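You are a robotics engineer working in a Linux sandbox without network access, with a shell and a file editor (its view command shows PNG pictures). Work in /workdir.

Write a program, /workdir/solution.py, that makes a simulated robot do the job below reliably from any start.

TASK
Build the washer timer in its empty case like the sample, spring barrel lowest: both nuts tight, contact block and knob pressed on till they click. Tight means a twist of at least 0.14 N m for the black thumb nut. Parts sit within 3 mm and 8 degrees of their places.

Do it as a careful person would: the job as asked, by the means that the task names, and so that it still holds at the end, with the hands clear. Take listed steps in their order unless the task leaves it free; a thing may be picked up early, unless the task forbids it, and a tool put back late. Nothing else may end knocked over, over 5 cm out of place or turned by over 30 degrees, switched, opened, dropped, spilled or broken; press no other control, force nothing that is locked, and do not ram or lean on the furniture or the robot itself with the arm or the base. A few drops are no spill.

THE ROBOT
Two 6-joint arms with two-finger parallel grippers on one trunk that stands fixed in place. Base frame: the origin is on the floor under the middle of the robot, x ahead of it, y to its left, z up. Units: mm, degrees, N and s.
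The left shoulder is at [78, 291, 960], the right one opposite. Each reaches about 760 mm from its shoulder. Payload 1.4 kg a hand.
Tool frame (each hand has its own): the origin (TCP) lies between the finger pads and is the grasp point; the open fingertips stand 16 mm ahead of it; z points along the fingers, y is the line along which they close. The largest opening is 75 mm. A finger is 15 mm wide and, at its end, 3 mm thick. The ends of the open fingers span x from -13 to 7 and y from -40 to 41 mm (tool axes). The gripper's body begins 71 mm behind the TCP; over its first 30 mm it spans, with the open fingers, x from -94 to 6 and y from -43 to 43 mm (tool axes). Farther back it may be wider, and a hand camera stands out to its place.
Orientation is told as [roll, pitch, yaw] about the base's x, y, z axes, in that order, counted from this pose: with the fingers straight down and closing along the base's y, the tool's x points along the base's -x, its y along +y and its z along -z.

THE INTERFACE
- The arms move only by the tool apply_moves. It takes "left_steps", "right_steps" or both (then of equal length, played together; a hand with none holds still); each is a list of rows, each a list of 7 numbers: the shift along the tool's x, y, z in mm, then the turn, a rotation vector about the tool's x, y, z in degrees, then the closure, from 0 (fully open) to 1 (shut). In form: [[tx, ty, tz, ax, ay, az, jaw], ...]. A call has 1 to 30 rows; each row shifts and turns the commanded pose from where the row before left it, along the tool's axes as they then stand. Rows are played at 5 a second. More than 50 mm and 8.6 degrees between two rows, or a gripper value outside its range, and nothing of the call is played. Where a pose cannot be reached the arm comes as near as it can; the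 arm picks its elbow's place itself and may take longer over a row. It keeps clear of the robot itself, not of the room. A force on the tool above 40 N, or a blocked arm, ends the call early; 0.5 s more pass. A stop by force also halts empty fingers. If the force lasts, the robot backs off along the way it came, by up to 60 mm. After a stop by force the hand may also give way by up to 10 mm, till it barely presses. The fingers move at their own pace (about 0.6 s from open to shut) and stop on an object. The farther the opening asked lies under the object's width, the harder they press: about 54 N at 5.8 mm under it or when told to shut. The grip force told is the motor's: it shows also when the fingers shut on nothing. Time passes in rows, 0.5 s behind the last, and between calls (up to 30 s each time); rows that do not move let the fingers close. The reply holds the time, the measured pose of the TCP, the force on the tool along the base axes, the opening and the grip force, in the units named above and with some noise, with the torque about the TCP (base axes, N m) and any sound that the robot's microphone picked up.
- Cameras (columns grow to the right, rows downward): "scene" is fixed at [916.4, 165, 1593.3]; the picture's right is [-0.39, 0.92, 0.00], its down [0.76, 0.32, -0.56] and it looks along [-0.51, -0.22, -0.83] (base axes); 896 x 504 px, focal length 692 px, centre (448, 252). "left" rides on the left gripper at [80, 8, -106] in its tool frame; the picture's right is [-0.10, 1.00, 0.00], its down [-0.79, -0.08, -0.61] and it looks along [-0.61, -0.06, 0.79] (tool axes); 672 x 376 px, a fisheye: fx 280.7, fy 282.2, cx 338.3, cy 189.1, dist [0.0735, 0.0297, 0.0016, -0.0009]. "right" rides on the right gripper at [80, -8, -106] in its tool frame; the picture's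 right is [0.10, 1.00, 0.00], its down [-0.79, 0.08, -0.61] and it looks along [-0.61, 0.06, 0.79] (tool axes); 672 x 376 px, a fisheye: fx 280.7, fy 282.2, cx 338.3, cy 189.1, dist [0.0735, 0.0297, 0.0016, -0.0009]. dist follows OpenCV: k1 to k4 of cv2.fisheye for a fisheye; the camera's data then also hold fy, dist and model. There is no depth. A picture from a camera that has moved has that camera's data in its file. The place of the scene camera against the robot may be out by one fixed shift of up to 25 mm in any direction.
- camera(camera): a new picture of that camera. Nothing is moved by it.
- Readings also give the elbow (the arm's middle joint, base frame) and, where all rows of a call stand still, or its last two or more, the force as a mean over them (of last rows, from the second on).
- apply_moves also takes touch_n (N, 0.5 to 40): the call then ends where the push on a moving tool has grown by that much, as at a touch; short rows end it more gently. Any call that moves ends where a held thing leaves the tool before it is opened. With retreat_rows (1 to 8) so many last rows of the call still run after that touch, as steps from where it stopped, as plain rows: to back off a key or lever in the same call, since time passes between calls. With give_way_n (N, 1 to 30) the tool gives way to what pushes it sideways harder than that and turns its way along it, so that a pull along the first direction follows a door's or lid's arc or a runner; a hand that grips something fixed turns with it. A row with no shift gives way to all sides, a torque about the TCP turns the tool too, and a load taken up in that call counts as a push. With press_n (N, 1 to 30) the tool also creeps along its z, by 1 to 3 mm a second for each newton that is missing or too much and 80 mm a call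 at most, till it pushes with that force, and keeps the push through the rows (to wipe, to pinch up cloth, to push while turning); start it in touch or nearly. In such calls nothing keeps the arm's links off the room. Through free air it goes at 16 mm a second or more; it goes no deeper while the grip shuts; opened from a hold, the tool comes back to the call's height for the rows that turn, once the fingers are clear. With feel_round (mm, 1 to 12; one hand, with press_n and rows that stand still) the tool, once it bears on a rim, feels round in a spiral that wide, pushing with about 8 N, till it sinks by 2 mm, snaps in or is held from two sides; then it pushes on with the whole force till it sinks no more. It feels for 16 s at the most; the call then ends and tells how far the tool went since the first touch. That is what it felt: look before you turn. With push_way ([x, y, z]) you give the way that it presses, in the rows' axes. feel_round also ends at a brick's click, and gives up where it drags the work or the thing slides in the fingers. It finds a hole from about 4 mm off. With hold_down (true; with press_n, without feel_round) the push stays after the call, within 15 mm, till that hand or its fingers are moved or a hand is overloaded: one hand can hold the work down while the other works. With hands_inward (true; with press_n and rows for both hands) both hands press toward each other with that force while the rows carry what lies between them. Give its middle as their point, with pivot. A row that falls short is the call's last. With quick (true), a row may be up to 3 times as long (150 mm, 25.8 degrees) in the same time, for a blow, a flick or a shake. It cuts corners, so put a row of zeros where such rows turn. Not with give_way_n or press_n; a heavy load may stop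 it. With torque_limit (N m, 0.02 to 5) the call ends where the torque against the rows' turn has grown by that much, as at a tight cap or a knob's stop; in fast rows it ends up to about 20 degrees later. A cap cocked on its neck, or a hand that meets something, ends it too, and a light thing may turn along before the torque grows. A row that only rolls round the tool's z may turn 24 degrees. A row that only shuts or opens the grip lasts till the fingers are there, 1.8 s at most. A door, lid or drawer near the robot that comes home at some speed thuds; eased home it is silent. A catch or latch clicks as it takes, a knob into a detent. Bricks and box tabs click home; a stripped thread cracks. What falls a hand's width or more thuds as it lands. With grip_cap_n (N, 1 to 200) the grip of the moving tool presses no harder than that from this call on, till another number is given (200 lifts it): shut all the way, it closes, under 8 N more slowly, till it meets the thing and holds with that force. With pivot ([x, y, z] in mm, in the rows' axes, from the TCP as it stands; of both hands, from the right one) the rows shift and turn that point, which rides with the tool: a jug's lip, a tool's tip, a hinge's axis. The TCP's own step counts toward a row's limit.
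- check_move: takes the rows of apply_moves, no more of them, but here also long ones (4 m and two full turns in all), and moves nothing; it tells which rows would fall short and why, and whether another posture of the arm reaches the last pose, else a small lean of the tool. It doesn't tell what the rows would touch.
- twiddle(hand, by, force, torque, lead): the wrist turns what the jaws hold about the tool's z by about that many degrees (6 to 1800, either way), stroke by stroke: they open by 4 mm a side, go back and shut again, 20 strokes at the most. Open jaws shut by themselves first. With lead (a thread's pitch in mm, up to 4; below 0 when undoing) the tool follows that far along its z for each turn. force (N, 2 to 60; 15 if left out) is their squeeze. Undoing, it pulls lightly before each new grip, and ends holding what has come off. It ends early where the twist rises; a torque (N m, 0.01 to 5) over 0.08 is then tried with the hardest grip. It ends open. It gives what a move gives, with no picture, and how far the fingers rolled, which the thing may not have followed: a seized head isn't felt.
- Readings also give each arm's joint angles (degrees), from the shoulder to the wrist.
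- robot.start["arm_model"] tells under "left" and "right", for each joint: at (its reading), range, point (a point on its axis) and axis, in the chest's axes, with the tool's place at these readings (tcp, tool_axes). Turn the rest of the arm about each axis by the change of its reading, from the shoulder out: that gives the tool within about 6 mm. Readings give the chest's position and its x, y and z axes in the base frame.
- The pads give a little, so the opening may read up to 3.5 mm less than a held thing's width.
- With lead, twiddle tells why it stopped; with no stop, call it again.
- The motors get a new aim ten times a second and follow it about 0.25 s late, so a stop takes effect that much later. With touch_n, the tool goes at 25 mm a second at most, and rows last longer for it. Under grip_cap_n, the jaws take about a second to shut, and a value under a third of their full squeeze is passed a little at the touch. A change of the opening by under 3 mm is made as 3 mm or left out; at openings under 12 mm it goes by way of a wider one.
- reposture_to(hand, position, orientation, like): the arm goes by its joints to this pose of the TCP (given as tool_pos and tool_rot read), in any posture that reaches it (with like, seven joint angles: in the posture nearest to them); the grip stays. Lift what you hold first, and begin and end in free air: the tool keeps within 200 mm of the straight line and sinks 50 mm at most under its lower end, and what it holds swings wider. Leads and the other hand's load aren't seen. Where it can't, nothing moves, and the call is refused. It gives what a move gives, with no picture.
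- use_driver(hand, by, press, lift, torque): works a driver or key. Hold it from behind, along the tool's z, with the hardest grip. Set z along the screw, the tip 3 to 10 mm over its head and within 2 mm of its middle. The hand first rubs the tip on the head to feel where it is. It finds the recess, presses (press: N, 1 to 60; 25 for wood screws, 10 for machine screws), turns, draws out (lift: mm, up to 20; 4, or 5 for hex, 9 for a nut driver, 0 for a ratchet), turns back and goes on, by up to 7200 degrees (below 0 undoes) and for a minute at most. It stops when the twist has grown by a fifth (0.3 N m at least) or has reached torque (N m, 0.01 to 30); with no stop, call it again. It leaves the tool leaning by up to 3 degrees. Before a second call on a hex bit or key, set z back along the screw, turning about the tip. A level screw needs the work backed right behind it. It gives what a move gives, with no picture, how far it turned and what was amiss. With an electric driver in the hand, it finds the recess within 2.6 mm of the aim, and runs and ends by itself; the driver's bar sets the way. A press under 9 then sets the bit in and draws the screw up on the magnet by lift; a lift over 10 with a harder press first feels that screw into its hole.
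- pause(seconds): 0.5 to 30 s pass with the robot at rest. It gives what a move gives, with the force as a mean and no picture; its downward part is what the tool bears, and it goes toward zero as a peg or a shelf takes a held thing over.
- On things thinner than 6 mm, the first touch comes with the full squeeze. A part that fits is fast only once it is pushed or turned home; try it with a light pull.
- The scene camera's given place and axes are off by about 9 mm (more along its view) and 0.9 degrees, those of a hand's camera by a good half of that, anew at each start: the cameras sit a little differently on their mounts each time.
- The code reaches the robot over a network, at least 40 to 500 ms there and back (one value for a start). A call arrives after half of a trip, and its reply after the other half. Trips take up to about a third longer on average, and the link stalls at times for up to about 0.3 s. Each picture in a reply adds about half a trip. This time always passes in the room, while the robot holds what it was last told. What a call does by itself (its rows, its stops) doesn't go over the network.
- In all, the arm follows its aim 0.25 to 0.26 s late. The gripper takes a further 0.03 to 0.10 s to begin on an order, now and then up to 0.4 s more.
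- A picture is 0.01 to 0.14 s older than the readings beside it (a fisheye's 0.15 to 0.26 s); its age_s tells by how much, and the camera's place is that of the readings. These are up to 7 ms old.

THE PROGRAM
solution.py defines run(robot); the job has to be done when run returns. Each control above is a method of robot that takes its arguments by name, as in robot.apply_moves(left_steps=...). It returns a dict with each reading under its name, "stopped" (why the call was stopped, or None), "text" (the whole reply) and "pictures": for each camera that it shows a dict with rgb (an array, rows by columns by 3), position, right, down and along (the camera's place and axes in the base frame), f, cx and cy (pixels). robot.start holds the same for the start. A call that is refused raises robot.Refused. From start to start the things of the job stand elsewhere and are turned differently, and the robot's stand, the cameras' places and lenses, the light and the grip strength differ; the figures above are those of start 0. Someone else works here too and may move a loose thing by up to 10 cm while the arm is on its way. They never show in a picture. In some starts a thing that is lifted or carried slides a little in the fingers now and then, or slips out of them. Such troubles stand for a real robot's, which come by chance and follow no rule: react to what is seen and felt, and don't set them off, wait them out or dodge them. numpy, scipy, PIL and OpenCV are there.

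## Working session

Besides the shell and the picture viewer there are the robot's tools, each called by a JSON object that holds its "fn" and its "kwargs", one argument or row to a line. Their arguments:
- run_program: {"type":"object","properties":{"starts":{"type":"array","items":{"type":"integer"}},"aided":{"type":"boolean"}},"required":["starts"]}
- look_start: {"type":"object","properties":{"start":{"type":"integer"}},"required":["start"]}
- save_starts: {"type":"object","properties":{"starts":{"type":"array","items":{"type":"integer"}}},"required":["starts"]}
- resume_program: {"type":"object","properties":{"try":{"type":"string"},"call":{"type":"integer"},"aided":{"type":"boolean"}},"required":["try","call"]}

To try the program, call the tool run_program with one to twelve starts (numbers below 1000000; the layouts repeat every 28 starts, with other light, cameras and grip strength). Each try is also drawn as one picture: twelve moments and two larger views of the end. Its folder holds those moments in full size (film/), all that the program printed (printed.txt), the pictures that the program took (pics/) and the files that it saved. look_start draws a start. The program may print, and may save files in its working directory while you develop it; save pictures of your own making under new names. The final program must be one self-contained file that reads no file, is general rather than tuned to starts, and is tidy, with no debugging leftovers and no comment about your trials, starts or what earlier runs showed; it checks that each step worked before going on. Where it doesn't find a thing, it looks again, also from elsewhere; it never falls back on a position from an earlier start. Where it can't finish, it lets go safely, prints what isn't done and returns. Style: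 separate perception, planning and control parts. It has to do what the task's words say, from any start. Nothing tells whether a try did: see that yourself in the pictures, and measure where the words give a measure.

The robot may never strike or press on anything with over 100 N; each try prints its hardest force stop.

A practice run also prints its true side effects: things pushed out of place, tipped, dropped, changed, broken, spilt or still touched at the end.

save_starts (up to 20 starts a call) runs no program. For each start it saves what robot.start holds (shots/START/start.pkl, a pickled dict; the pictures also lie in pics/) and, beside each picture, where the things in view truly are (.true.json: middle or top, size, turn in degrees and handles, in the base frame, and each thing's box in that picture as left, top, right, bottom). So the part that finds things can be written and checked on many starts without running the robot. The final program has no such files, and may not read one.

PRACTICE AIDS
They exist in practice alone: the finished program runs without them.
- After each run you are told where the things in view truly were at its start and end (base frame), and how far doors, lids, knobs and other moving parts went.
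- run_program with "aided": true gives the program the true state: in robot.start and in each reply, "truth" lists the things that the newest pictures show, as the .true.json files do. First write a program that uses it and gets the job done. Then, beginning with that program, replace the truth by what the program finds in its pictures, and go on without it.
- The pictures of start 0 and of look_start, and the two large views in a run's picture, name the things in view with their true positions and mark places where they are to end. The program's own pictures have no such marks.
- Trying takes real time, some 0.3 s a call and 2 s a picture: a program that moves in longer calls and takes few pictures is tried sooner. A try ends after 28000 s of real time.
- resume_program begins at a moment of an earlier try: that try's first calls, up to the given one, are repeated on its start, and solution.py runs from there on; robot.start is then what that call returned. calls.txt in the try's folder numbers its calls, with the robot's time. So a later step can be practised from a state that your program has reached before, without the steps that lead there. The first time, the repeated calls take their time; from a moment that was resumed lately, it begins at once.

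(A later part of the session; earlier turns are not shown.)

```bash
cd /workdir; cat src/0*.py src/10_geometry.py src/15_things.py
```

```text
"""Builds the washer timer in its empty case.

Lengths are in mm, angles in degrees. Poses are 4x4 matrices in the case frame: its origin lies on
the mat under the middle of the empty case, x points away from the contact block's side, y from the
sample to the empty case, z up.
"""
import re
from dataclasses import dataclass, field

import cv2
import numpy as np
from scipy.spatial.transform import Rotation


# ======================================================================================
# Geometry
# ======================================================================================

UP = np.array([0.0, 0.0, 1.0])


def turn(vector):
    """Rotation matrices of rotation vectors."""
    vector = np.asarray(vector, float)
    flat = Rotation.from_rotvec(np.radians(vector.reshape(-1, 3))).as_matrix()
    return flat.reshape(vector.shape[:-1] + (3, 3))


def rotvec(axes):
    """Rotation vectors of rotation matrices."""
    flat = Rotation.from_matrix(axes.reshape(-1, 3, 3)).as_rotvec(degrees=True)
    return flat.reshape(axes.shape[:-1])


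def frame(axes=np.eye(3), origin=(0, 0, 0)):
    origin = np.asarray(origin, float)
    pose = np.zeros(np.broadcast_shapes(axes.shape[:-2], origin.shape[:-1]) + (4, 4))
    pose[..., :3, :3] = axes
    pose[..., :3, 3] = origin
    pose[..., 3, 3] = 1
    return pose


def inverse(pose):
    back = np.swapaxes(pose[..., :3, :3], -1, -2)
    return frame(back, -(back @ pose[..., :3, 3:])[..., 0])


def moved(pose, points):
    points = np.asarray(points, float)
    if pose.ndim == 2:
        return points @ pose[:3, :3].T + pose[:3, 3]
    return points @ np.swapaxes(pose[..., :3, :3], -1, -2) + pose[..., None, :3, 3]


def nudge(step):
    """The pose of a shift and a rotation vector."""
    step = np.asarray(step, float)
    return frame(turn(step[..., 3:]), step[..., :3])


def step_of(pose):
    """The shift and the rotation vector of a pose."""
    return np.concatenate([pose[..., :3, 3], rotvec(pose[..., :3, :3])], -1)


def shifted(pose, shift):
    return frame(pose[..., :3, :3], pose[..., :3, 3] + shift)


def raised(pose, height):
    return shifted(pose, UP * height)


def about_z(angle):
    return turn(np.asarray(angle, float)[..., None] * UP)


def upright(origin, yaw=0.0):
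    return frame(about_z(yaw), origin)


def yaw_of(pose):
    return np.degrees(np.arctan2(pose[..., 1, 0], pose[..., 0, 0]))


def lean_of(pose):
    return np.degrees(np.arccos(np.clip(pose[..., 2, 2], -1, 1)))


def wrapped(angle):
    return (angle + 180) % 360 - 180


def length(vectors):
    return np.linalg.norm(vectors, axis=-1)


def unit(vectors):
    return vectors / np.maximum(length(vectors), 1e-9)[..., None]


def between(start, end, share):
    """Poses on the straight way from start to end."""
    share = np.asarray(share, float)[..., None]
    axes = turn(share * rotvec(end[:3, :3] @ start[:3, :3].T)) @ start[:3, :3]
    return frame(axes, start[:3, 3] + share * (end[:3, 3] - start[:3, 3]))


FINGERS_DOWN = np.diag([-1.0, 1.0, -1.0])


def tool_axes(tilt, heading):
    """Fingers that close level and lean by tilt towards the heading; the camera is behind them."""
    return about_z(heading) @ turn(np.asarray(tilt, float)[..., None] * (0, -1, 0)) @ FINGERS_DOWN


def level_axes(tool):
    """The level way in which a tool's camera looks, the way across it, and up."""
    across = unit(tool[:3, 1] * (1, 1, 0))
    return np.array([np.cross(across, UP), across, UP]).T


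class Solid:
    """A rigid thing made of boxes (x0, x1, y0, y1, z0, z1, stuff) and of cylinders along z
    (x, y, radius, z0, z1, stuff)."""

    def __init__(self, boxes=(), cylinders=(), spacing=3.0):
        self.boxes = np.array([b[:6] for b in boxes], float).reshape(-1, 3, 2)
        self.cylinders = np.array([c[:5] for c in cylinders], float).reshape(-1, 5)
        self.stuff = np.array([STUFFS.index(p[-1]) for p in (*boxes, *cylinders)])
        self._lay_edges(spacing)
        self.middle = (self.points.min(0) + self.points.max(0)) / 2
        self.radius = length(self.points - self.middle).max() + 1

    def _lay_edges(self, spacing):
        def spread(count):
            count = max(2, int(count))
            return (np.arange(count) + 0.5) / count

        points, tangents, flanks = [], [], []
        for box in self.boxes:
            for axis in range(3):
                span = box[axis, 1] - box[axis, 0]
                along = box[axis, 0] + span * spread(span / spacing / (1 if span < 200 else 3))
                first, second = (a for a in range(3) if a != axis)
                for a in box[first]:
                    for b in box[second]:
                        edge = np.zeros((len(along), 3))
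                        edge[:, axis], edge[:, first], edge[:, second] = along, a, b
                        points.append(edge)
                        tangents.append(np.tile(np.eye(3)[axis], (len(along), 1)))
        for x, y, radius, low, high in self.cylinders:
            angle = 2 * np.pi * spread(max(12, 2 * np.pi * radius / spacing))
            cos, sin = np.cos(angle), np.sin(angle)
            for z in (low, high):
                points.append(np.c_[x + radius * cos, y + radius * sin, z + 0 * cos])
                tangents.append(np.c_[-sin, cos, 0 * cos])
            for share in spread(1.5 * (high - low) / spacing):
                flanks += [(x, y, radius, low + share * (high - low), side) for side in (-1, 1)]
        self.points, self.tangents = np.vstack(points), np.vstack(tangents)
        self.flanks = np.array(flanks).reshape(-1, 5)

    def hulls(self):
        """The corner points of each box and cylinder."""
        ring = np.exp(1j * np.linspace(0, 2 * np.pi, 16, endpoint=False))
        hulls = [np.stack(np.meshgrid(*box), -1).reshape(-1, 3) for box in self.boxes]
        for x, y, radius, *ends in self.cylinders:
            hulls.append(np.array([(x + p.real, y + p.imag, z) for p in radius * ring for z in ends]))
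        return hulls

    def edges(self, eye):
        """Points and tangents of all edges, with the cylinders' outlines as seen from the eye."""
        x, y, radius, z, side = self.flanks.T
        away = np.hypot(eye[0] - x, eye[1] - y)
        angle = np.arctan2(eye[1] - y, eye[0] - x) + side * np.arccos(np.minimum(radius / away, 1))
        outline = np.c_[x + radius * np.cos(angle), y + radius * np.sin(angle), z]
        return np.vstack([self.points, outline]), np.vstack([self.tangents, np.tile(UP, (len(x), 1))])

    def cast(self, eye, rays):
        """For each ray: the range of its first hit, the stuff there and the axis of the face."""
        reach = np.full(len(rays), np.inf)
        stuff = np.zeros(len(rays), int)
        face = np.full(len(rays), 2)
        slope = 1 / np.where(np.abs(rays) < 1e-9, 1e-9, rays)
        for box, kind in zip(self.boxes, self.stuff):
            a, b = (box[:, 0] - eye) * slope, (box[:, 1] - eye) * slope
            enter = np.minimum(a, b)
            near = enter.max(1)
            hit = (near < np.maximum(a, b).min(1)) & (near > 0) & (near < reach)
            reach[hit], stuff[hit], face[hit] = near[hit], kind, enter[hit].argmax(1)
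        flat = np.maximum(rays[:, 0] ** 2 + rays[:, 1] ** 2, 1e-12)
        for (x, y, radius, low, high), kind in zip(self.cylinders, self.stuff[len(self.boxes):]):
            off = eye[:2] - (x, y)
            mid = -(rays[:, :2] @ off) / flat
            square = mid * mid - (off @ off - radius * radius) / flat
            k = np.flatnonzero(square > 0)
            half = np.sqrt(square[k])
            a, b = (low - eye[2]) * slope[k, 2], (high - eye[2]) * slope[k, 2]
            cap = np.minimum(a, b)
            near = np.maximum(mid[k] - half, cap)
            hit = (near < np.minimum(mid[k] + half, np.maximum(a, b))) & (near > 0) & (near < reach[k])
            k = k[hit]
            reach[k], stuff[k], face[k] = near[hit], kind, np.where(near[hit] == cap[hit], 2, 0)
        return reach, stuff, face


def cast(bodies, eye, rays):
    """For each ray: the range of its first hit on (solid, pose) pairs, the stuff there, and if it faces up."""
    reach = np.full(len(rays), np.inf)
    stuff = np.zeros(len(rays), int)
    top = np.ones(len(rays), bool)
    for solid, pose in bodies:
        to_middle = moved(pose, solid.middle) - eye
        k = np.flatnonzero(to_middle @ to_middle - (rays @ to_middle) ** 2 < solid.radius ** 2)
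        if len(k):
            found = solid.cast(moved(inverse(pose), eye), rays[k] @ pose[:3, :3])
            nearer = found[0] < reach[k]
            k = k[nearer]
            reach[k], stuff[k], face = (column[nearer] for column in found)
            top[k] = np.abs(pose[2, face]) > 0.7
    return reach, stuff, top


# ======================================================================================
# What the things and the hand look like
# ======================================================================================

COLOURS = {
    "unknown": (np.nan,) * 3, "steel": (np.nan,) * 3, "wood": (.68, .52, .35), "tray": (.30, .30, .31),
    "mat": (.40, .50, .40), "white": (.85, .85, .83), "yellow": (.80, .62, .12), "blue": (.20, .32, .62),
    "brass": (.85, .62, .18), "red": (.70, .22, .20), "black": (.17, .17, .17), "cream": (.80, .78, .68),
    "brown": (.58, .36, .27), "grey": (.58, .58, .58), "clear": (.60, .63, .62), "bore": (.04, .04, .04),
}
STUFFS = list(COLOURS)
PALETTE = np.array(list(COLOURS.values()))

FLOOR = 15.0
POST_TOP = 52.7
PLATE_TOP = 56.7
STUD_TOP = 66.0
SHAFT_TOP = 67.7
POSTS = ((0.0, -60.0), (0.0, 60.0))
SHAFT = (0.0, 22.0)
POCKET = (-35.0, 22.0)
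PINS = {"white": (8.07, -36.5, 16.9), "yellow": (-5.47, -17.5, 21.9), "blue": (15.3, -3.0, 26.9)}
PIN_LENGTH = 15.6


def walls(x, y, half_x, half_y, thick, low, high):
    return [(x - half_x, x - half_x + thick, y - half_y, y + half_y, low, high, "tray"),
            (x + half_x - thick, x + half_x, y - half_y, y + half_y, low, high, "tray"),
            (x - half_x, x + half_x, y - half_y, y - half_y + thick, low, high, "tray"),
            (x - half_x, x + half_x, y + half_y - thick, y + half_y, low, high, "tray")]


def housing(x, y):
    boxes = [(x - 55.5, x + 55.5, y - 79.1, y + 79.1, 0, 12, "wood"),
             (x - 47.85, x + 47.85, y - 68.9, y + 68.9, 12, FLOOR, "tray")]
    return boxes + walls(x, y, 47.85, 68.9, 2.6, 12, 19.6)


def case_solid():
    cylinders = [(*SHAFT, 3, FLOOR, SHAFT_TOP, "steel")]
    cylinders += [(x, y, 3.1, 12, 12.8, "steel") for x in (-50, 50) for y in (-74, 74)]
    for x, y in POSTS:
        cylinders += [(x, y, 5, FLOOR, POST_TOP, "tray"), (x, y, 2, POST_TOP, STUD_TOP, "steel")]
    for x, y, seat in PINS.values():
        cylinders += [(x, y, 3.9, FLOOR, seat, "tray"), (x, y, 1.2, seat, seat + PIN_LENGTH, "steel")]
    return Solid(housing(0, 0) + walls(*POCKET, 9, 17, 2.7, FLOOR, 20.8), cylinders)


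HERE = np.eye(4)
CASE = case_solid()
SAMPLE_AT = (8.0, -197.6)
MAT_EDGES = np.array([(-166.7, 75.5), (-295.2, 289.7)])
TABLE = -3.0
BENCH = Solid([(*MAT_EDGES.ravel(), TABLE, 0, "mat")] + housing(*SAMPLE_AT))
SIGN = Solid([(54, 64, -238, -158, 64, 95, "unknown"), (56, 66, -202, -194, 0, 95, "unknown")])
PLATE_AT = (-106.1, -194.7, 10.0)
TRESTLE = Solid([(-24, 24, y - 3.5, y + 3.5, -10, 0, "wood") for y in (-40, 40)])


def ground_at(points):
    """The height of the mat or the table under points."""
    inside = (points[..., :2] > MAT_EDGES[:, 0]) & (points[..., :2] < MAT_EDGES[:, 1])
    return np.where(inside.all(-1), 0, TABLE)


# The rim of a finger's pad (x, z), from its tip backwards, and the finger's thickness along z.
PAD_RIM = np.array([(4.2, 15.6), (3.1, 15.2), (-0.1, 15), (-2.9, 14.4), (-7, 11), (-9.25, 9.5), (-12.3, 5.3),
                    (-16.1, 1.1), (-19.45, -2.9), (-22.8, -7), (-26.6, -10.6), (-30.5, -14.2)])
FINGER_BACK = 6.5
FINGER_THICKNESS = np.array([(13.6, 3.2), (9.8, 3.84), (5.3, 4.6), (0.6, 5.3), (-3, 6.1), (-6.8, 6.8),
                             (-10.8, 7.4), (-17.8, 9.9), (-24, 12.6), (-30.4, 14.9), (-35.2, 17.5),
                             (-53, 24.6)])
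FINGERTIP = np.array([4.5, 0, 15.7])    # the lowest point of a leaning finger
FULL_OPENING = 75.0


def finger_lines(opening, side):
    """The far rim of a finger's pad and the near outer edge of the finger, in the tool frame."""
    rim = np.c_[PAD_RIM[:, 0], np.full(len(PAD_RIM), side * opening / 2), PAD_RIM[:, 1]]
    z, thickness = FINGER_THICKNESS.T
    return rim, np.c_[np.full(len(z), FINGER_BACK), side * (opening / 2 + thickness), z]


def shut_hand():
    """Points over the fingers and, with some room to spare, over the gripper, its camera and the wrist.

    A fourth column tells to which side a point moves as the fingers open.
    """
    points = []
    for z in (15.7, 14.4, *np.arange(12, -30, -3), *np.arange(-32, -72, -6)):
        front = np.interp(-z, [*-PAD_RIM[:, 1], 72], [*PAD_RIM[:, 0], -85])
        back = FINGER_BACK if z < 14 else FINGERTIP[0] + FINGERTIP[2] - z
        thickness = np.interp(-z, -FINGER_THICKNESS[:, 0], FINGER_THICKNESS[:, 1])
        for x in np.linspace(front, back, int(min(2 + (back - front) / 4, 9))):
            points += [(x, side * out, z, side) for side in (-1, 1) for out in (0, thickness)]
    points += [(x, y, -68, 0) for x in np.linspace(-98, 10, 9) for y in np.linspace(-48, 48, 7)]
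    ball = unit(np.array([(x, y, z) for x in (0, 1, 2) for y in (-2, -1, 0, 1, 2) for z in (-2, -1, 1, 2)]))
    for centre, radius in (((80, 0, -106), 24), ((20, 0, -130), 35), ((-44, 0, -190), 55)):
        points += [(*point, 0) for point in centre + radius * ball]
    return np.array(points)


SHUT_HAND = shut_hand()


def hand_points(opening):
    return SHUT_HAND[:, :3] + np.asarray(opening)[..., None, None] * SHUT_HAND[:, 3:] * (0, 0.5, 0)


# ======================================================================================
# The parts and the ways to hold them
# ======================================================================================

@dataclass(eq=False)
class Part:
    """A part of the timer. Its frame lies in the middle of its underside as it is built in."""
    name: str
    solid: Solid
    seat: np.ndarray        # its pose when built in
    entry: float            # how far over its seat it meets its pin, stud, shaft or pocket
    grips: np.ndarray       # tool poses in its frame
    widths: np.ndarray      # between the fingers, for each grip
    kind: str = "round"     # or "block" or "plate"
    fastening: str = ""     # "click" or "thread"
    hub: bool = False       # it is held by a hub over a wider disc
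    teeth: float = 0.0      # their depth
    pose: np.ndarray = None
    done: bool = False

    def __post_init__(self):
        self.widths = np.broadcast_to(self.widths, len(self.grips))
        self.corners = np.vstack(self.solid.hulls())
        self.round = self.kind == "round"


def stack(bore, *discs):
    """A round solid from the radius of its bore and (radius, top, stuff) of its discs, the lowest first."""
    lows = [0] + [top for _, top, _ in discs]
    cylinders = [(0, 0, radius, low, top, stuff) for (radius, top, stuff), low in zip(discs, lows)]
    if bore:
        cylinders.append((0, 0, bore, lows[-1] - 0.1, lows[-1] + 0.02, "bore"))
    return Solid(cylinders=cylinders, spacing=1.5)


TILTS = np.arange(-10.0, 46, 5)
ALL_ROUND = upright(np.zeros(3), np.arange(0.0, 360, 10))
LYING = frame(turn((0, 90, 0)), (-15, 0, 6))        # the contact block with its strips up
LEANING = frame(turn((0, 12, 0)), (0, 0, 1.3))      # the same, about to tip onto its foot


def pinches(tip, tilts=TILTS):
    """Tool poses whose pads shut on the z axis with the fingertips at that height."""
    axes = tool_axes(tilts, 0.0)
    return frame(axes, np.c_[0.11 * tilts - 4.4, 0 * tilts, tip + 0 * tilts] - axes @ FINGERTIP)


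def round_part(name, solid, place, peg_top, width, tip, **more):
    return Part(name, solid, upright(place), peg_top - place[2], pinches(tip), width, **more)


def gear(colour, radius):
    solid = stack(1.75, (radius, 4.1, colour), (6.33, 14.1, colour))
    pin = PINS[colour]
    return round_part(f"{colour} gear", solid, pin, pin[2] + PIN_LENGTH, 13, 5.5, hub=True, teeth=2.2)


def contact_block():
    boxes = [(-5.95, 5.95, -13.9, 13.9, 0, 29.2, "brown")]
    for y in (-8, 0, 8):
        boxes += [(-6.3, -5.8, y - 2.16, y + 2.16, 11.8, 29.8, "brass"),
                  (-6.3, 6.3, y - 2.16, y + 2.16, 29.1, 29.8, "brass")]
    axes = np.concatenate([tool_axes(np.arange(-135.0, 136, 5), heading) for heading in (0.0, 180.0)])
    by_sides = frame(axes, (-1.5, 0, 20) - axes @ (0.5, 0, 9.5))
    by_ends = np.concatenate([inverse(LYING) @ upright((0, 0, 0), heading) @ pinches(3) for heading in (-90, 90)])
    widths = [28] * len(by_sides) + [30] * len(by_ends)
    return Part("contact block", Solid(boxes, spacing=1.5), upright((*POCKET, FLOOR)), 5.8,
                np.concatenate([by_sides, by_ends]), widths, "block", "click")


def top_plate():
    holes = [(x, y, radius, 3.9, 4.02, "bore") for (x, y), radius in zip((*POSTS, SHAFT), (3.05, 3.05, 3.5))]
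    solid = Solid([(-20, 20, -71, 71, 0, 4, "clear")], holes, spacing=1.5)
    grips = [upright((0, y, 0), heading + skew) @ pinches(-2.5) for heading in (-90, 90)
             for y, skew in ((-20, 0), (0, 0), (20, 0), (60, 0), (60, -15), (60, 15))]
    return Part("top plate", solid, upright((0, 0, POST_TOP)), SHAFT_TOP - POST_TOP, np.concatenate(grips), 40, "plate")


def timer_parts():
    """All parts in the order of building."""
    barrel = stack(4.15, (18.8, 10.7, "grey"), (6.85, 16.7, "grey"))
    brass = stack(3.75, (22.95, 3.9, "brass"), (7.5, 9.8, "brass"))
    cam = stack(3.75, (12.2, 7.8, "red"))
    nut = stack(3.25, (9.85, 12, "black"))
    knob = stack(0, (15.6, 16.5, "cream"), (13.6, 18.6, "cream"))
    return [round_part("spring barrel", barrel, (*SHAFT, FLOOR), SHAFT_TOP, 14, 11, hub=True),
            gear("white", 14.05), gear("yellow", 17.05), gear("blue", 19),
            round_part("brass gear", brass, (*SHAFT, 31.8), SHAFT_TOP, 15, 4.1, hub=True, teeth=2.2),
            round_part("switch cam", cam, (*SHAFT, 41.7), SHAFT_TOP, 25, 1.5, teeth=4),
            contact_block(), top_plate(),
            *(round_part("thumb nut", nut, (*post, PLATE_TOP), STUD_TOP, 20, 3, fastening="thread") for post in POSTS),
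            round_part("knob", knob, (*SHAFT, PLATE_TOP + 1), SHAFT_TOP, 32, 8, fastening="click")]


SAMPLE_PARTS = [(part.solid, shifted(part.seat, (*SAMPLE_AT, 0))) for part in timer_parts()]
FURNITURE = [(SIGN, HERE), (TRESTLE, upright(PLATE_AT)), *SAMPLE_PARTS]
HOUSINGS = [(CASE, HERE), (BENCH, HERE)]

cat: 'src/0*.py': No such file or directory
```

{"fn": "resume_program", "kwargs": {
  "try": "018_start0",
  "call": 452,
  "aided": true
}}

```text
start 0: the program ran to its end; ended at 1202 s after 184 calls; force stops 0; side effects: none; picture: runs/019_start0/film.png
truly, at the start (base frame, mm): spring barrel middle [315.0, 193.0, 743.0], turned 23.0 degrees; white gear middle [253.0, 128.0, 742.0], turned 133.0 degrees; yellow gear middle [368.0, 233.0, 742.0], turned -129.0 degrees; blue gear middle [370.0, 79.0, 745.0], turned 65.0 degrees; brass gear middle [473.0, -28.0, 743.0], turned -104.0 degrees; switch cam middle [378.0, 5.0, 742.0], turned 67.0 degrees; timer top plate middle [651.0, -247.0, 750.0], turned -45.0 degrees; contact block middle [456.0, 198.0, 744.0], turned -159.0 degrees; black thumb nut middle [506.0, -123.0, 744.0], turned 152.0 degrees; black thumb nut middle [622.0, -145.0, 744.0], turned 106.0 degrees; timer knob middle [459.0, 77.0, 747.0], turned -59.0 degrees; soldering gun plug middle [242.0, 490.0, 773.0], turned -54.0 degrees; fan cord middle [607.0, 273.0, 742.0]; power strip switch middle [268.0, 509.0, 765.0], turned to 12.0 degrees (shut -12.0, open 12.0); soldering gun cord middle [282.0, 536.0, 758.0]
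truly, at the end (base frame, mm): spring barrel middle [573.0, -18.0, 761.0], turned 12.0 degrees; white gear middle [620.0, -54.0, 762.0], turned 53.0 degrees; yellow gear middle [597.0, -50.0, 767.0], turned 163.0 degrees; blue gear middle [601.0, -25.0, 772.0], turned 98.0 degrees; brass gear middle [573.0, -18.0, 775.0], turned -104.0 degrees; switch cam middle [573.0, -18.0, 784.0], turned 57.0 degrees; timer top plate middle [588.0, -33.0, 793.0], turned -45.0 degrees; contact block middle [548.0, -43.0, 768.0], turned 135.0 degrees; black thumb nut middle [506.0, -123.0, 744.0], turned 152.0 degrees; black thumb nut middle [631.0, -76.0, 801.0], turned 23.0 degrees; timer knob middle [459.0, 77.0, 747.0], turned -59.0 degrees; block battery middle [742.0, 49.0, 744.0], turned 145.0 degrees; block battery middle [699.0, 91.0, 744.0], turned 125.0 degrees; dusting brush middle [854.0, -20.0, 741.0], turned 35.0 degrees; cartridge fuse middle [805.0, 112.0, 741.0], turned -25.0 degrees; cartridge fuse middle [762.0, 154.0, 741.0], turned -45.0 degrees
truly, parts that move: power strip switch turns from -12 (shut) to 12 (open) degrees: 12 at the start, 12 to 12 on the way, 12 at the end
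]
410|1055 S -30>20 grip 30 lim 0: yaw [(8.0, 801.0)] got to 19 [-2.0 -1.1 0.8] [5.3 1.1 0.7] M [-0.01, 0.13, -0.01] [-0.01, 0.06, -0.22] lag [-0.6 1.6 -1.2 2.1 -1.3 -2.1] 27.7
412|1058      cam 0.66/646 s7 [-0.2 -0.3 -0.3]
417|1067 S -30>20 grip 42 lim 0: yaw [(9.0, 801.0)] got to 19 [-0.3 -0.7 1.3] [6.9 1.3 2.1] M [-0.03, 0.07, 0.02] [0.0, 0.08, -0.25] lag [-0.7 1.5 -0.7 2.0 -1.4 -2.3] 35.4
419|1070      cam 0.66/617 s15 [0.3 0.4 0.1]
424|1079 S -30>20 grip 54 lim 0: yaw [(10.0, 801.0)] got to 19 [-0.7 0.0 1.4] [0.4 0.2 1.8] M [-0.06, 0.09, 0.13] [-0.09, 0.21, -0.15] lag [-0.2 1.6 -0.4 0.5 -1.0 -2.3] 54.2
426|1083      cam 0.64/220 s3 [0.5 0.4 -0.7]
431|1093 S -70>20 grip 30 lim 0.08: yaw [(46.0, 801.0)] got to 20 [0.2 0.1 1.2] [0.4 -0.5 -0.1] M [-0.19, 0.08, 0.08] [0.05, 0.14, -0.09] lag [-0.1 1.8 -1.0 1.1 -0.7 -1.4] 26.5
433|1098      cam 0.59/218 s9 [-0.5 -0.4 0.0]
438|1109 S -70>20 grip 30 lim 0.14: yaw [(136.0, 801.0)] got to 20 [-4.7 1.4 -5.5] [-1.4 -0.8 -3.1] M [-0.17, -0.01, 0.06] [0.04, -0.01, -0.08] lag [-0.1 1.5 -0.4 0.4 -1.0 -1.3] 26.4
440|1113      cam 0.63/220 s13 [0.5 -0.1 0.5]
445|1124 S -70>20 grip 30 lim 0.2: yaw [(-131.0, 801.0)] got to 19 [-2.6 1.2 -4.2] [-1.3 -1.2 -3.2] M [0.03, 0.12, 0.07] [0.01, 0.16, -0.09] lag [-0.2 1.9 -1.6 1.5 -1.5 -1.6] 32.2
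447|1126      cam 0.78/556 s2 [0.5 -0.5 0.1]
452|1138 S 20>-70 grip 30 lim 0.08: yaw [(-39.0, 802.0)] got to -69 [-1.1 1.5 -0.2] [0.4 0.9 -0.5] M [0.04, -0.02, 0.01] [-0.12, 0.06, 0.07] lag [0.3 2.5 -2.3 2.1 1.5 2.2] 26.1
454|1142      cam 0.78/577 s12 [0.3 0.4 0.4]
459|1154 S 20>-70 grip 30 lim 0.14: yaw [(-123.0, 801.0)] got to -70 [-1.1 0.9 -1.6] [-0.5 1.1 -3.7] M [-0.11, -0.01, -0.02] [-0.08, 0.11, 0.01] lag [0.3 1.1 0.5 -0.1 1.1 1.7] 26.2
461|1159      cam 0.77/587 s6 [-0.2 0.1 -0.3]
466|1169 S 20>-70 grip 30 lim 0.2: yaw [(145.0, 801.0)] got to -69 [-6.9 3.2 -5.4] [-1.1 2.0 -4.3] M [-0.18, 0.0, 0.0] [-0.12, 0.02, 0.07] lag [0.4 2.0 -1.3 1.2 1.9 2.2] 26.1
468|1174      cam 0.77/629 s7 [0.2 -0.4 0.0]
473|1185 S 20>-70 grip 30 lim 0.2: yaw [(55.0, 801.0)] got to -69 [-0.4 1.0 -1.0] [2.5 -3.1 -1.0] M [-0.13, -0.19, -0.02] [0.05, -0.07, 0.31] lag [0.7 2.4 -2.2 3.0 1.7 2.7] 31.5
475|1190      cam 0.73/588 s101 [-1.7 1.5 -0.9]
480|1201 S 20>-70 grip 30 lim 0.2: yaw [(28.0, 801.0)] got to -69 [-2.4 1.1 -5.6] [2.8 -3.8 -3.4] M [-0.03, 0.06, -0.03] [-0.06, 0.02, 0.25] lag [0.7 1.8 -1.6 2.8 1.6 2.2] 25.8
481|1201      cam 0.71/225 s2 [0.5 0.4 -0.2]
481|1201 [(23.0, 801.0)]
481|1201 END pics 27
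```

```bash
cd /workdir; cat src/20_tracking.py src/25_finding.py
```

```text
# ======================================================================================
# Perception: pictures and the fitting of models to their edges
# ======================================================================================

class Picture:
    """A camera picture with its lens."""

    def __init__(self, data):
        self.image = data["rgb"].astype(np.float32) / 255
        self.linear = self.image ** 2.2
        self.focal = np.array([data["f"], data.get("fy", data["f"])])
        self.centre = np.array([data["cx"], data["cy"]]) - 0.5
        self.fisheye = data["dist"] if data.get("model") == "fisheye" else None
        axes = Rotation.from_matrix(np.array([data["right"], data["down"], data["along"]]).T)
        self.told = frame(axes.as_matrix(), data["position"])
        self.hidden = np.zeros(self.image.shape[:2], np.uint8)
        self.pose = None

    def _bend(self, angle):
        return angle * np.polyval([*self.fisheye[::-1], 1], angle * angle)

    def project(self, points):
        """Pixels of points in the camera's frame."""
        if self.fisheye is None:
            return points[..., :2] / np.maximum(points[..., 2:], 1e-3) * self.focal + self.centre
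        off_axis = np.maximum(length(points[..., :2]), 1e-9)
        bent = self._bend(np.minimum(np.arctan2(off_axis, points[..., 2]), 1.5))
        return points[..., :2] * (bent / off_axis)[..., None] * self.focal + self.centre

    def pixels(self, points):
        """Pixels of points in the case frame."""
        return self.project(moved(inverse(self.pose), points))

    def rays(self, pixels):
        flat = (pixels - self.centre) / self.focal
        if self.fisheye is None:
            return unit(np.concatenate([flat, np.ones_like(flat[..., :1])], -1))
        angles = np.linspace(0, 1.5, 1501)
        angle = np.interp(length(flat), self._bend(angles), angles)[..., None]
        return np.concatenate([unit(flat) * np.sin(angle), np.cos(angle)], -1)

    def shows(self, pixels, border=4):
        """Which pixels lie in the picture and are not hidden by the hand."""
        rows, columns = self.hidden.shape
        u, v = np.round(pixels[..., 0]).astype(int), np.round(pixels[..., 1]).astype(int)
        inside = (u >= border) & (u < columns - border) & (v >= border) & (v < rows - border)
        return inside & (self.hidden[np.where(inside, v, 0), np.where(inside, u, 0)] == 0)

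    def hide(self, points, margin=3):
        """Marks the outline of points in the camera's frame as hidden."""
        hull = cv2.convexHull(np.round(self.project(points)).astype(np.int32))
        cv2.fillConvexPoly(self.hidden, hull, 1)
        cv2.polylines(self.hidden, [hull], True, 1, 2 * margin)

    def hide_hand(self, mount, opening):
        """Marks the fingers and the gripper's body as hidden; mount is the camera in the tool frame."""
        to_camera = inverse(mount)
        for side in (-1, 1):
            rim, edge = finger_lines(opening, side)
            root = [(-75, side * opening / 2, -62), (FINGER_BACK, side * (opening / 2 + 25), -58)]
            self.hide(moved(to_camera, np.vstack([rim, edge[:7]])))
            self.hide(moved(to_camera, np.vstack([rim[5:], edge[6:], root])))
        wide = max(50, opening / 2 + 26)
        body = [(x, y, z) for x in (-94, 9) for y in np.linspace(-wide, wide, 7) for z in (-53, -110)]
        self.hide(moved(to_camera, body))


def sample(image, pixels):
    pixels = pixels.astype(np.float32)
    return cv2.remap(image, pixels[..., 0], pixels[..., 1], cv2.INTER_CUBIC, borderMode=cv2.BORDER_REPLICATE)


@dataclass
class Outline:
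    """Edge points that a picture should show."""
    points: np.ndarray      # in the frame of the tracked thing
    normals: np.ndarray     # in the picture
    contrast: np.ndarray    # change of colour along the normal; NaN where it is not known
    stuff: np.ndarray       # behind and ahead of the edge


def outline_of(picture, solids, pose, others=(), width=2.0, tops_only=False):
    """The visible, clean edges of solids that stand at pose among the other bodies."""
    to_camera = inverse(picture.pose) @ pose
    eye = picture.pose[:3, 3]
    bodies = [(solid, pose) for solid in solids] + list(others)
    edges = [solid.edges(inverse(to_camera)[:3, 3]) for solid in solids]
    points, tangents = (np.vstack(column) for column in zip(*edges))
    seen = moved(to_camera, points)
    pixels = picture.project(seen)
    along = (picture.project(seen + 0.1 * tangents @ to_camera[:3, :3].T) - pixels) * 10
    k = np.flatnonzero(picture.shows(pixels) & (seen[:, 2] > 10) & (length(along) > 0.25))
    sight = moved(pose, points[k]) - eye
    k = k[cast(bodies, eye, unit(sight))[0] > length(sight) - 0.3]
    normals = unit(along[k])[:, ::-1] * (-1, 1)
    probes = pixels[k, None] + np.array([-width, -0.25, 0.25, width])[:, None] * normals[:, None]
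    _, stuff, top = cast(bodies, eye, picture.rays(probes).reshape(-1, 3) @ picture.pose[:3, :3].T)
    stuff, top = stuff.reshape(-1, 4), top.reshape(-1, 4)
    look = 2 * stuff + top
    clean = (look[:, 1] != look[:, 2]) & (look[:, 0] == look[:, 1]) & (look[:, 2] == look[:, 3])
    if tops_only:
        clean &= (np.isin(stuff[:, 1:3], solids[0].stuff) & top[:, 1:3]).any(1)
    colour = PALETTE[stuff[:, 1:3]] * np.where(top[:, 1:3], 1, 0.5)[..., None]
    return Outline(points[k][clean], normals[clean], (colour[:, 1] - colour[:, 0])[clean], stuff[clean, 1:3])


def find_edges(image, pixels, normals, contrast, reach):
    """Offset along the normal and strength of the likeliest edge near each pixel of a linear image."""
    offsets = np.arange(-reach - 2, reach + 2.01, 0.5)
    line = pixels[:, None] + offsets[:, None] * normals[:, None]
    across = (normals[:, ::-1] * (-1, 1))[:, None]
    profile = sum(sample(image, line + side * across) for side in (-1, 0, 1)) / 3
    slope = (profile[:, 4:] - profile[:, :-4]) * 0.45 / (np.abs(profile).mean((1, 2), keepdims=True) + 0.01) ** 0.55
    offsets = offsets[2:-2]
    known = np.isfinite(contrast[:, 0])
    expected = np.where(known[:, None], contrast, 1)
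    expected = unit(expected - 0.7 * expected.mean(1, keepdims=True))
    strength = np.where(known[:, None], np.einsum("nkc,nc->nk", slope, expected), length(slope))
    inner = strength[:, 1:-1]
    peak = (inner >= strength[:, :-2]) & (inner > strength[:, 2:]) & (inner > 0)
    rank = np.where(peak, np.sqrt(np.abs(inner)) * np.exp(-0.5 * (offsets[1:-1] / reach) ** 2), 0)
    best, each = rank.argmax(1) + 1, np.arange(len(rank))
    before, at, after = (strength[each, best + k] for k in (-1, 0, 1))
    fine = 0.25 * np.clip((before - after) / np.minimum(before - 2 * at + after, -1e-9), -1, 1)
    return offsets[best] + fine, np.where(rank.max(1) > 0, at, 0)


@dataclass
class Fit:
    """The result of fitting a model to a picture."""
    pose: np.ndarray
    information: np.ndarray = field(default_factory=lambda: np.zeros((6, 6)))
    support: float = 0.0    # share of the expected edge points that were found
    count: int = 0          # number of the expected edge points


EDGE_NOISE = 0.8    # px; neighbouring edge points share their errors


def fit_edges(image, lens, start, doubt, outline_at, reaches):
    """Moves a pose (thing to camera) until its outline lies on the image's edges.

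    doubt is the covariance of the start as a step in the thing's own frame; outline_at gives the
    Outline for a pose; reaches are the search widths in pixels, round by round.
    """
    prior = np.linalg.inv(doubt)
    total, fit = np.zeros(6), Fit(start)
    for reach in reaches:
        pose = start @ nudge(total)
        outline = outline_at(pose)
        if len(outline.points) < 8:
            return Fit(start)
        pixels = lens.project(moved(pose, outline.points))
        offset, strength = find_edges(image, pixels, outline.normals, outline.contrast, reach)
        probes = pose @ nudge(np.eye(6) * 1e-3)
        slopes = np.einsum("kni,ni->nk", lens.project(moved(probes, outline.points)) - pixels, outline.normals) * 1e3
        trust = np.clip(strength / 0.08, 0, 1) ** 2
        step = np.zeros(6)
        for scale in np.geomspace(reach, max(0.4, reach / 5), 8):
            weight = trust / (1 + ((offset - slopes @ step) / scale) ** 2) ** 2 / max(EDGE_NOISE, scale / 2) ** 2
            information = slopes.T @ (slopes * weight[:, None])
            step = np.linalg.solve(information + prior, slopes.T @ (weight * offset) - prior @ total)
        total = step_of(nudge(total) @ nudge(step))
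        support = np.mean(trust * (np.abs(offset - slopes @ step) < 0.7))
        fit = Fit(start @ nudge(total), information, support, len(offset))
    return fit


def fit_thing(picture, solid, pose, doubt, others=(), reaches=(6, 3, 2, 1.5), teeth=0.0):
    """Fits the pose of a thing to a picture whose own pose is known; teeth of that depth are blurred away."""
    def outline_at(to_camera):
        return outline_of(picture, [solid], picture.pose @ to_camera, others, tops_only=len(solid.cylinders) > 0)

    start = inverse(picture.pose) @ pose
    blur = 0.35 * teeth * picture.focal[0] / length(start[:3, 3])
    image = cv2.GaussianBlur(picture.linear, (0, 0), blur) if blur > 0.5 else picture.linear
    fit = fit_edges(image, picture, start, doubt, outline_at, reaches)
    fit.pose = picture.pose @ fit.pose
    return fit


def adjoint(pose):
    """Turns a small step in the frame at pose into the same motion in the outer frame."""
    axes, (x, y, z) = pose[:3, :3], pose[:3, 3]
    lever = np.radians(np.array([[0, -z, y], [z, 0, -x], [-y, x, 0]]))
    return np.block([[axes, lever @ axes], [np.zeros((3, 3)), axes]])


def spread(shift, angle):
    """The covariance of a step from its standard deviations."""
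    return np.diag(np.r_[np.broadcast_to(shift, 3), np.broadcast_to(angle, 3)].astype(float) ** 2)


def along_own_axes(pose, doubt):
    """The covariance of a step along the outer axes, told along the axes of a pose."""
    back = np.kron(np.eye(2), pose[:3, :3].T)
    return back @ doubt @ back.T


def fit_camera(picture, doubt, others=(), reaches=(6, 3, 2, 1.5)):
    """Fits the pose of a picture to the case, the sample and the mat."""
    guess = picture.pose
    to_case = adjoint(guess)

    def outline_at(to_camera):
        picture.pose = inverse(to_camera)
        return outline_of(picture, (CASE, BENCH), np.eye(4), others)

    fit = fit_edges(picture.linear, picture, inverse(guess), to_case @ doubt @ to_case.T, outline_at, reaches)
    picture.pose = guess
    pose = inverse(fit.pose)
    to_case = adjoint(pose)
    return Fit(pose, to_case.T @ fit.information @ to_case, fit.support, fit.count)


def fit_mount(pictures, told_mount):
    """Where a hand's camera truly sits in the tool frame, from pictures with the fingers open."""
    lens, image = pictures[0], np.mean([p.linear for p in pictures], 0)
    points, tangents, outward = [], [], []
    for side in (-1, 1):
        for line, out in zip(finger_lines(FULL_OPENING, side), (-side, side)):
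            for share in (0.17, 0.5, 0.83):
                points.append(line[:-1] + share * np.diff(line, axis=0))
                tangents.append(unit(np.diff(line, axis=0)))
                outward.append(np.tile((0, out, 0), (len(line) - 1, 1)))
    points, tangents, outward = np.vstack(points), np.vstack(tangents), np.vstack(outward)

    def outline_at(pose):
        pixels = lens.project(moved(pose, points))
        normals = unit(lens.project(moved(pose, points + 0.1 * tangents)) - pixels)[:, ::-1] * (-1, 1)
        normals *= np.sign(np.sum(normals * (lens.project(moved(pose, points + outward)) - pixels), 1))[:, None]
        return Outline(points, normals, np.ones((len(points), 3)), None)

    start = inverse(told_mount)
    normals = outline_at(start).normals
    bright = cv2.GaussianBlur(np.log(image.max(2) + 0.02), (0, 0), 1.5)
    grid = np.arange(-15, 15.1, 1.5)
    starts = start @ frame(origin=np.stack(np.meshgrid(grid, grid, grid), -1).reshape(-1, 3))
    pixels = lens.project(moved(starts, points))
    rise = sample(bright, pixels + 2 * normals) - sample(bright, pixels - 2 * normals)
    start = starts[np.minimum(rise, 1).sum(1).argmax()]
    fit = fit_edges(image, lens, start, spread(5, 0.4), outline_at, (4, 3, 2, 1.5))
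    fit.pose = inverse(fit.pose)
    return fit


# ======================================================================================
# Perception: finding the case and the loose parts
# ======================================================================================

BENCH_HEIGHT = 738.0


def hue(image):
    """Red over green and green over blue, as logarithms."""
    return -np.diff(np.log(image + 0.03), axis=-1)


def tint(image, middle, width):
    """How near each pixel comes to a hue."""
    return np.exp(-0.5 * np.sum(((hue(image) - middle) / width) ** 2, -1), dtype=np.float32) * (image.max(-1) > 0.12)


def woodiness(image):
    return tint(image, (0.3, 0.38), (0.13, 0.17))


def ground_grid(low, high, pitch, height=0.0):
    x, y = (np.arange(a, b, pitch) for a, b in zip(low, high))
    return np.stack(np.meshgrid(x, y, [height], indexing="ij"), -1)[:, :, 0]


def find_case(picture):
    """The robot's base in the case frame, roughly, from the wooden bases on the green mat."""
    picture.pose = picture.told
    grid = ground_grid((-100, -900), (1100, 900), 4, BENCH_HEIGHT + 10)
    pixels = picture.pixels(grid)
    looks = np.dstack([woodiness(picture.image), tint(picture.image, (-0.14, 0.2), (0.1, 0.15))])
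    looks = sample(cv2.GaussianBlur(looks, (0, 0), 1), pixels) * picture.shows(pixels)[..., None]
    window = ground_grid((-320, -320), (321, 321), 4, 100)
    _, stuff, _ = cast([(CASE, HERE), (BENCH, HERE)], 1e5 * UP, unit(window - 1e5 * UP).reshape(-1, 3))
    stuff = stuff.reshape(window.shape[:2])
    templates = [cv2.GaussianBlur(np.select([stuff == STUFFS.index(s) for s in ("wood", "mat", "tray")], weights,
                                            0).astype(np.float32), (0, 0), 1)
                 for weights in ((5, -0.3, -1), (0, 0.3, -0.5))]
    found = []
    for yaw in np.arange(0.0, 360, 3):
        spin = cv2.getRotationMatrix2D((80, 80), yaw, 1)
        score = sum(cv2.filter2D(looks[..., k], -1, cv2.warpAffine(template, spin, template.shape))
                    for k, template in enumerate(templates))
        found.append((score.max(), yaw, *grid.reshape(-1, 3)[score.argmax()]))
    _, yaw, x, y, _ = max(found)
    return inverse(upright((x, y, BENCH_HEIGHT), yaw))


def search_camera(picture, doubt, others=()):
    """Fits the pose of a picture within a wide doubt, beginning with the outlines of the wooden bases."""
    guess = picture.pose
    outline = outline_of(picture, (CASE, BENCH), HERE, width=0.5)
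    wooden = outline.stuff == STUFFS.index("wood")
    k = np.flatnonzero(wooden[:, 0] != wooden[:, 1])[::4]
    if len(k) < 10:
        return Fit(guess)
    inward = outline.normals[k] * np.where(wooden[k, 1:], 1, -1)
    wood, root = woodiness(picture.image), np.linalg.cholesky(doubt)
    random = np.random.default_rng(0)

    def ranked(middle, share, blur, count):
        soft = cv2.GaussianBlur(wood, (0, 0), blur)
        steps = np.vstack([middle, middle + share * random.normal(size=(count, 6)) @ root.T])
        pixels = picture.project(moved(inverse(guess @ nudge(steps)), outline.points[k]))
        rise = sample(soft, pixels + 2 * inward) - sample(soft, pixels - (2 + blur) * inward)
        return steps[np.argsort(-(rise * picture.shows(pixels)).sum(1))]

    fits = []
    for step in ranked(np.zeros(6), 1.3, 4, 8000)[:4]:
        for share, blur in ((0.4, 3), (0.2, 2), (0.1, 1.5)):
            step = ranked(step, share, blur, 1000)[0]
        picture.pose = guess @ nudge(step)
        fits.append(fit_camera(picture, doubt / 4, others, (6, 4, 3, 2, 1.5)))
    picture.pose = guess
    return max(fits, key=lambda fit: fit.support)


# The ranges of red over green, of green over blue and of the brightness of lit faces.
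SHADES = {
    "grey": [(-0.04, 0.1), (-0.05, 0.2), (0.3, 1)], "white": [(-0.03, 0.09), (0, 0.17), (0.6, 1)],
    "yellow": [(0, 0.25), (0.45, 1.4), (0.6, 1)], "blue": [(-0.6, -0.17), (-0.55, -0.22), (0.4, 1)],
    "brass": [(0, 0.33), (0.1, 1.3), (0.35, 1)], "red": [(0.5, 1.2), (0, 0.25), (0.55, 1)],
    "brown": [(0.26, 0.5), (0.15, 0.42), (0.3, 0.8)], "black": [(-0.02, 0.12), (-0.02, 0.2), (0.1, 0.5)],
    "cream": [(-0.02, 0.1), (0, 0.22), (0.65, 1)], "clear": [(-0.1, 0.15), (-0.1, 0.22), (0.3, 1)],
    "bore": [(-1, 1), (-1, 1), (0, 1)],
}


def shade_match(image, stuff):
    """How well the colour of each pixel goes with a stuff."""
    low, high = np.array(SHADES[stuff]).T
    shade = np.concatenate([hue(image), image.max(-1, keepdims=True)], -1)
    off = (shade - np.clip(shade, low, high)) / (0.04, 0.06, 0.07)
    return np.exp(-0.5 * np.sum(off ** 2, -1), dtype=np.float32)


def edge_field(image):
    """The direction of the edge at each pixel as a doubled angle, with a length near one at clear edges."""
    along_x, along_y = np.gradient(cv2.GaussianBlur(np.log(image + 0.15), (0, 0), 1), axis=(0, 1))
    doubled = np.sum((along_x + 1j * along_y) ** 2, -1)
    doubled /= np.abs(doubled) + 0.04 ** 2
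    return np.dstack([doubled.real, doubled.imag]).astype(np.float32)


def face_template(solid, stance):
    """The height of a solid's largest level face, and from above: its edge field and the stuffs on it."""
    half = int(solid.radius) + 4
    window = ground_grid((-half, -half), (half + 0.5, half + 0.5), 1.0)
    eye = moved(stance, solid.middle) * (1, 1, 0) + 1e5 * UP
    reach, stuff, _ = cast([(solid, stance)], eye, unit(window - 1e5 * UP).reshape(-1, 3))
    heights, stuff = (1e5 - reach).reshape(window.shape[:2]), stuff.reshape(window.shape[:2])
    height = np.median(heights[stuff > 0])
    stuff = np.where(heights > height + 1, solid.stuff[0], stuff)
    field = edge_field(np.where(stuff[..., None] > 0, PALETTE[stuff], 2.0))
    return height, field / np.sum(field ** 2), stuff


def bore_match(picture, solid, pose):
    """A factor that is the lower the less dark the holes of a solid look."""
    bores = solid.cylinders[solid.stuff[len(solid.boxes):] == STUFFS.index("bore")]
    if not len(bores):
        return 0.9
    x, y, radius, _, top = bores.T[..., None]
    cos, sin = ALL_ROUND[:, :2, 0].T

    def brightness(off):
        points = np.stack([x + off * cos, y + off * sin, top + 0 * cos], -1)
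        return sample(picture.image, picture.pixels(moved(pose, points))).mean(-1)

    darkest = brightness(radius * (np.arange(len(cos)) % 5) / 4).min(1)
    face = np.median(brightness(radius + 2.3), 1)
    return 0.5 + 0.5 * np.clip(3 * (1 - darkest / np.maximum(face, 0.01)), 0, 1).mean()


def sight_part(picture, part, stances, area, others, count=5):
    """The likeliest (score, pose) of a part within an area; it rests in one of the stances among the others."""
    height = face_template(part.solid, stances[0])[0]
    margin = int(part.solid.radius) + 4
    grid = ground_grid(area[0] - margin, area[1] + margin, 1.0, height)
    sight = grid[::2, ::2] - picture.pose[:3, 3]
    free = cast(others, picture.pose[:3, 3], unit(sight).reshape(-1, 3))[0].reshape(sight.shape[:2]) > length(sight) - 1
    pixels = picture.pixels(grid)
    shown = picture.shows(pixels, 2) & free.repeat(2, 0).repeat(2, 1)[:len(grid), :grid.shape[1]]
    image = np.clip(sample(picture.image, pixels), 0, 1)
    field = edge_field(image) * shown[..., None]
    matches = {stuff: shade_match(image, STUFFS[stuff]) * shown for stuff in set(part.solid.stuff)}
    best, stance_at = np.zeros(shown.shape), np.zeros(shown.shape, int)
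    for k, stance in enumerate(stances):
        _, edges, stuffs = face_template(part.solid, stance)
        outline = sum(cv2.filter2D(field[..., c], -1, edges[..., c]) for c in range(2))
        colour = sum(cv2.filter2D(match, -1, (stuffs == stuff) / np.sum(stuffs > 0))
                     for stuff, match in matches.items())
        score = np.maximum(outline, 0) * colour
        stance_at[score > best], best = k, np.maximum(best, score)
    best[:margin] = best[-margin:] = best[:, :margin] = best[:, -margin:] = 0
    found = []
    for _ in range(count):
        at = np.unravel_index(best.argmax(), best.shape)
        stance = stances[stance_at[at]]
        pose = shifted(stance, (grid[at] - moved(stance, part.solid.middle)) * (1, 1, 0))
        found.append((best[at] * bore_match(picture, part.solid, pose), pose))
        best[length(grid - grid[at]) < 12] = 0
    return sorted(found, key=lambda sighting: -sighting[0])


WORKPLACE = np.array([(-200.0, -300.0), (130.0, 470.0)])
IN_CASE = np.array([(-40.0, -60.0), (40.0, 60.0)])
LEAST_SCORE = 0.2


def around(point, reach):
    return np.array([point[:2] - reach, point[:2] + reach])


def turned(pose, yaws):
    """The pose, turned about the vertical through its origin."""
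    return frame(about_z(yaws) @ pose[:3, :3], pose[:3, 3])


def hiding_places(part, anywhere):
    """The stances and areas in which a loose part is looked for."""
    if part.kind == "plate":
        on_trestle = turned(upright(PLATE_AT), np.r_[-6:7:3, 174:187:3]), around(np.array(PLATE_AT), 30)
        return [on_trestle] + [(turned(raised(HERE, z), np.r_[0:360:3]), WORKPLACE) for z in (0, 10) if anywhere]
    stances = [HERE[None]] if part.round else [ALL_ROUND @ LYING, ALL_ROUND][:1 + anywhere]
    return [(s, WORKPLACE) for s in stances] + [(raised(s, FLOOR), IN_CASE) for s in stances if anywhere]


class World:
    """What is known about the parts."""

    def __init__(self):
        self.parts = timer_parts()
        self.false_leads = []

    def loose_bodies(self, without=None):
        """Everything but the housings and the mat."""
        return FURNITURE + [(p.solid, p.pose) for p in self.parts if p is not without and p.pose is not None]

    def bodies(self, without=None):
        return HOUSINGS + self.loose_bodies(without)

    def missing(self):
        return [part for part in self.parts if part.pose is None]

    @staticmethod
    def settled(part, pose):
        """The pose in which a part that is left at about this pose comes to rest."""
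        stance = LYING if part.kind == "block" and lean_of(pose) > 45 else HERE
        pose = pose @ inverse(stance)
        ground = ground_at(pose[:3, 3]) if pose[2, 3] < 7 else pose[2, 3]
        return upright((*pose[:2, 3], ground), yaw_of(pose)) @ stance

    def resurvey(self, picture):
        """Looks for all loose parts afresh; those that the picture does not show keep their places."""
        before = {part: part.pose for part in self.parts if not part.done}
        for part in before:
            part.pose = None
        self.survey(picture)
        for part in self.missing():
            part.pose = before[part]
        self.survey(picture, anywhere=True)

    def survey(self, picture, anywhere=False):
        """Looks in a picture for all parts whose place is not known."""
        sightings = [(score, pose, part) for part in self.missing() for stances, area in hiding_places(part, anywhere)
                     for score, pose in sight_part(picture, part, stances, area, self.bodies())]
        taken = []
        for score, pose, part in sorted(sightings, key=lambda sighting: -sighting[0]):
            middle = moved(pose, part.solid.middle)
            ray = unit(middle - picture.pose[:3, 3])
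            claimed = any(length(np.cross(other - middle, ray)) < 16 for other in taken)
            refuted = any(name == part.name and length(place - middle) < 12 for name, place in self.false_leads)
            if score > LEAST_SCORE and part.pose is None and not claimed and not refuted:
                part.pose = self.settled(part, pose)
                part.score = score  #DBG
                taken.append(middle)
```

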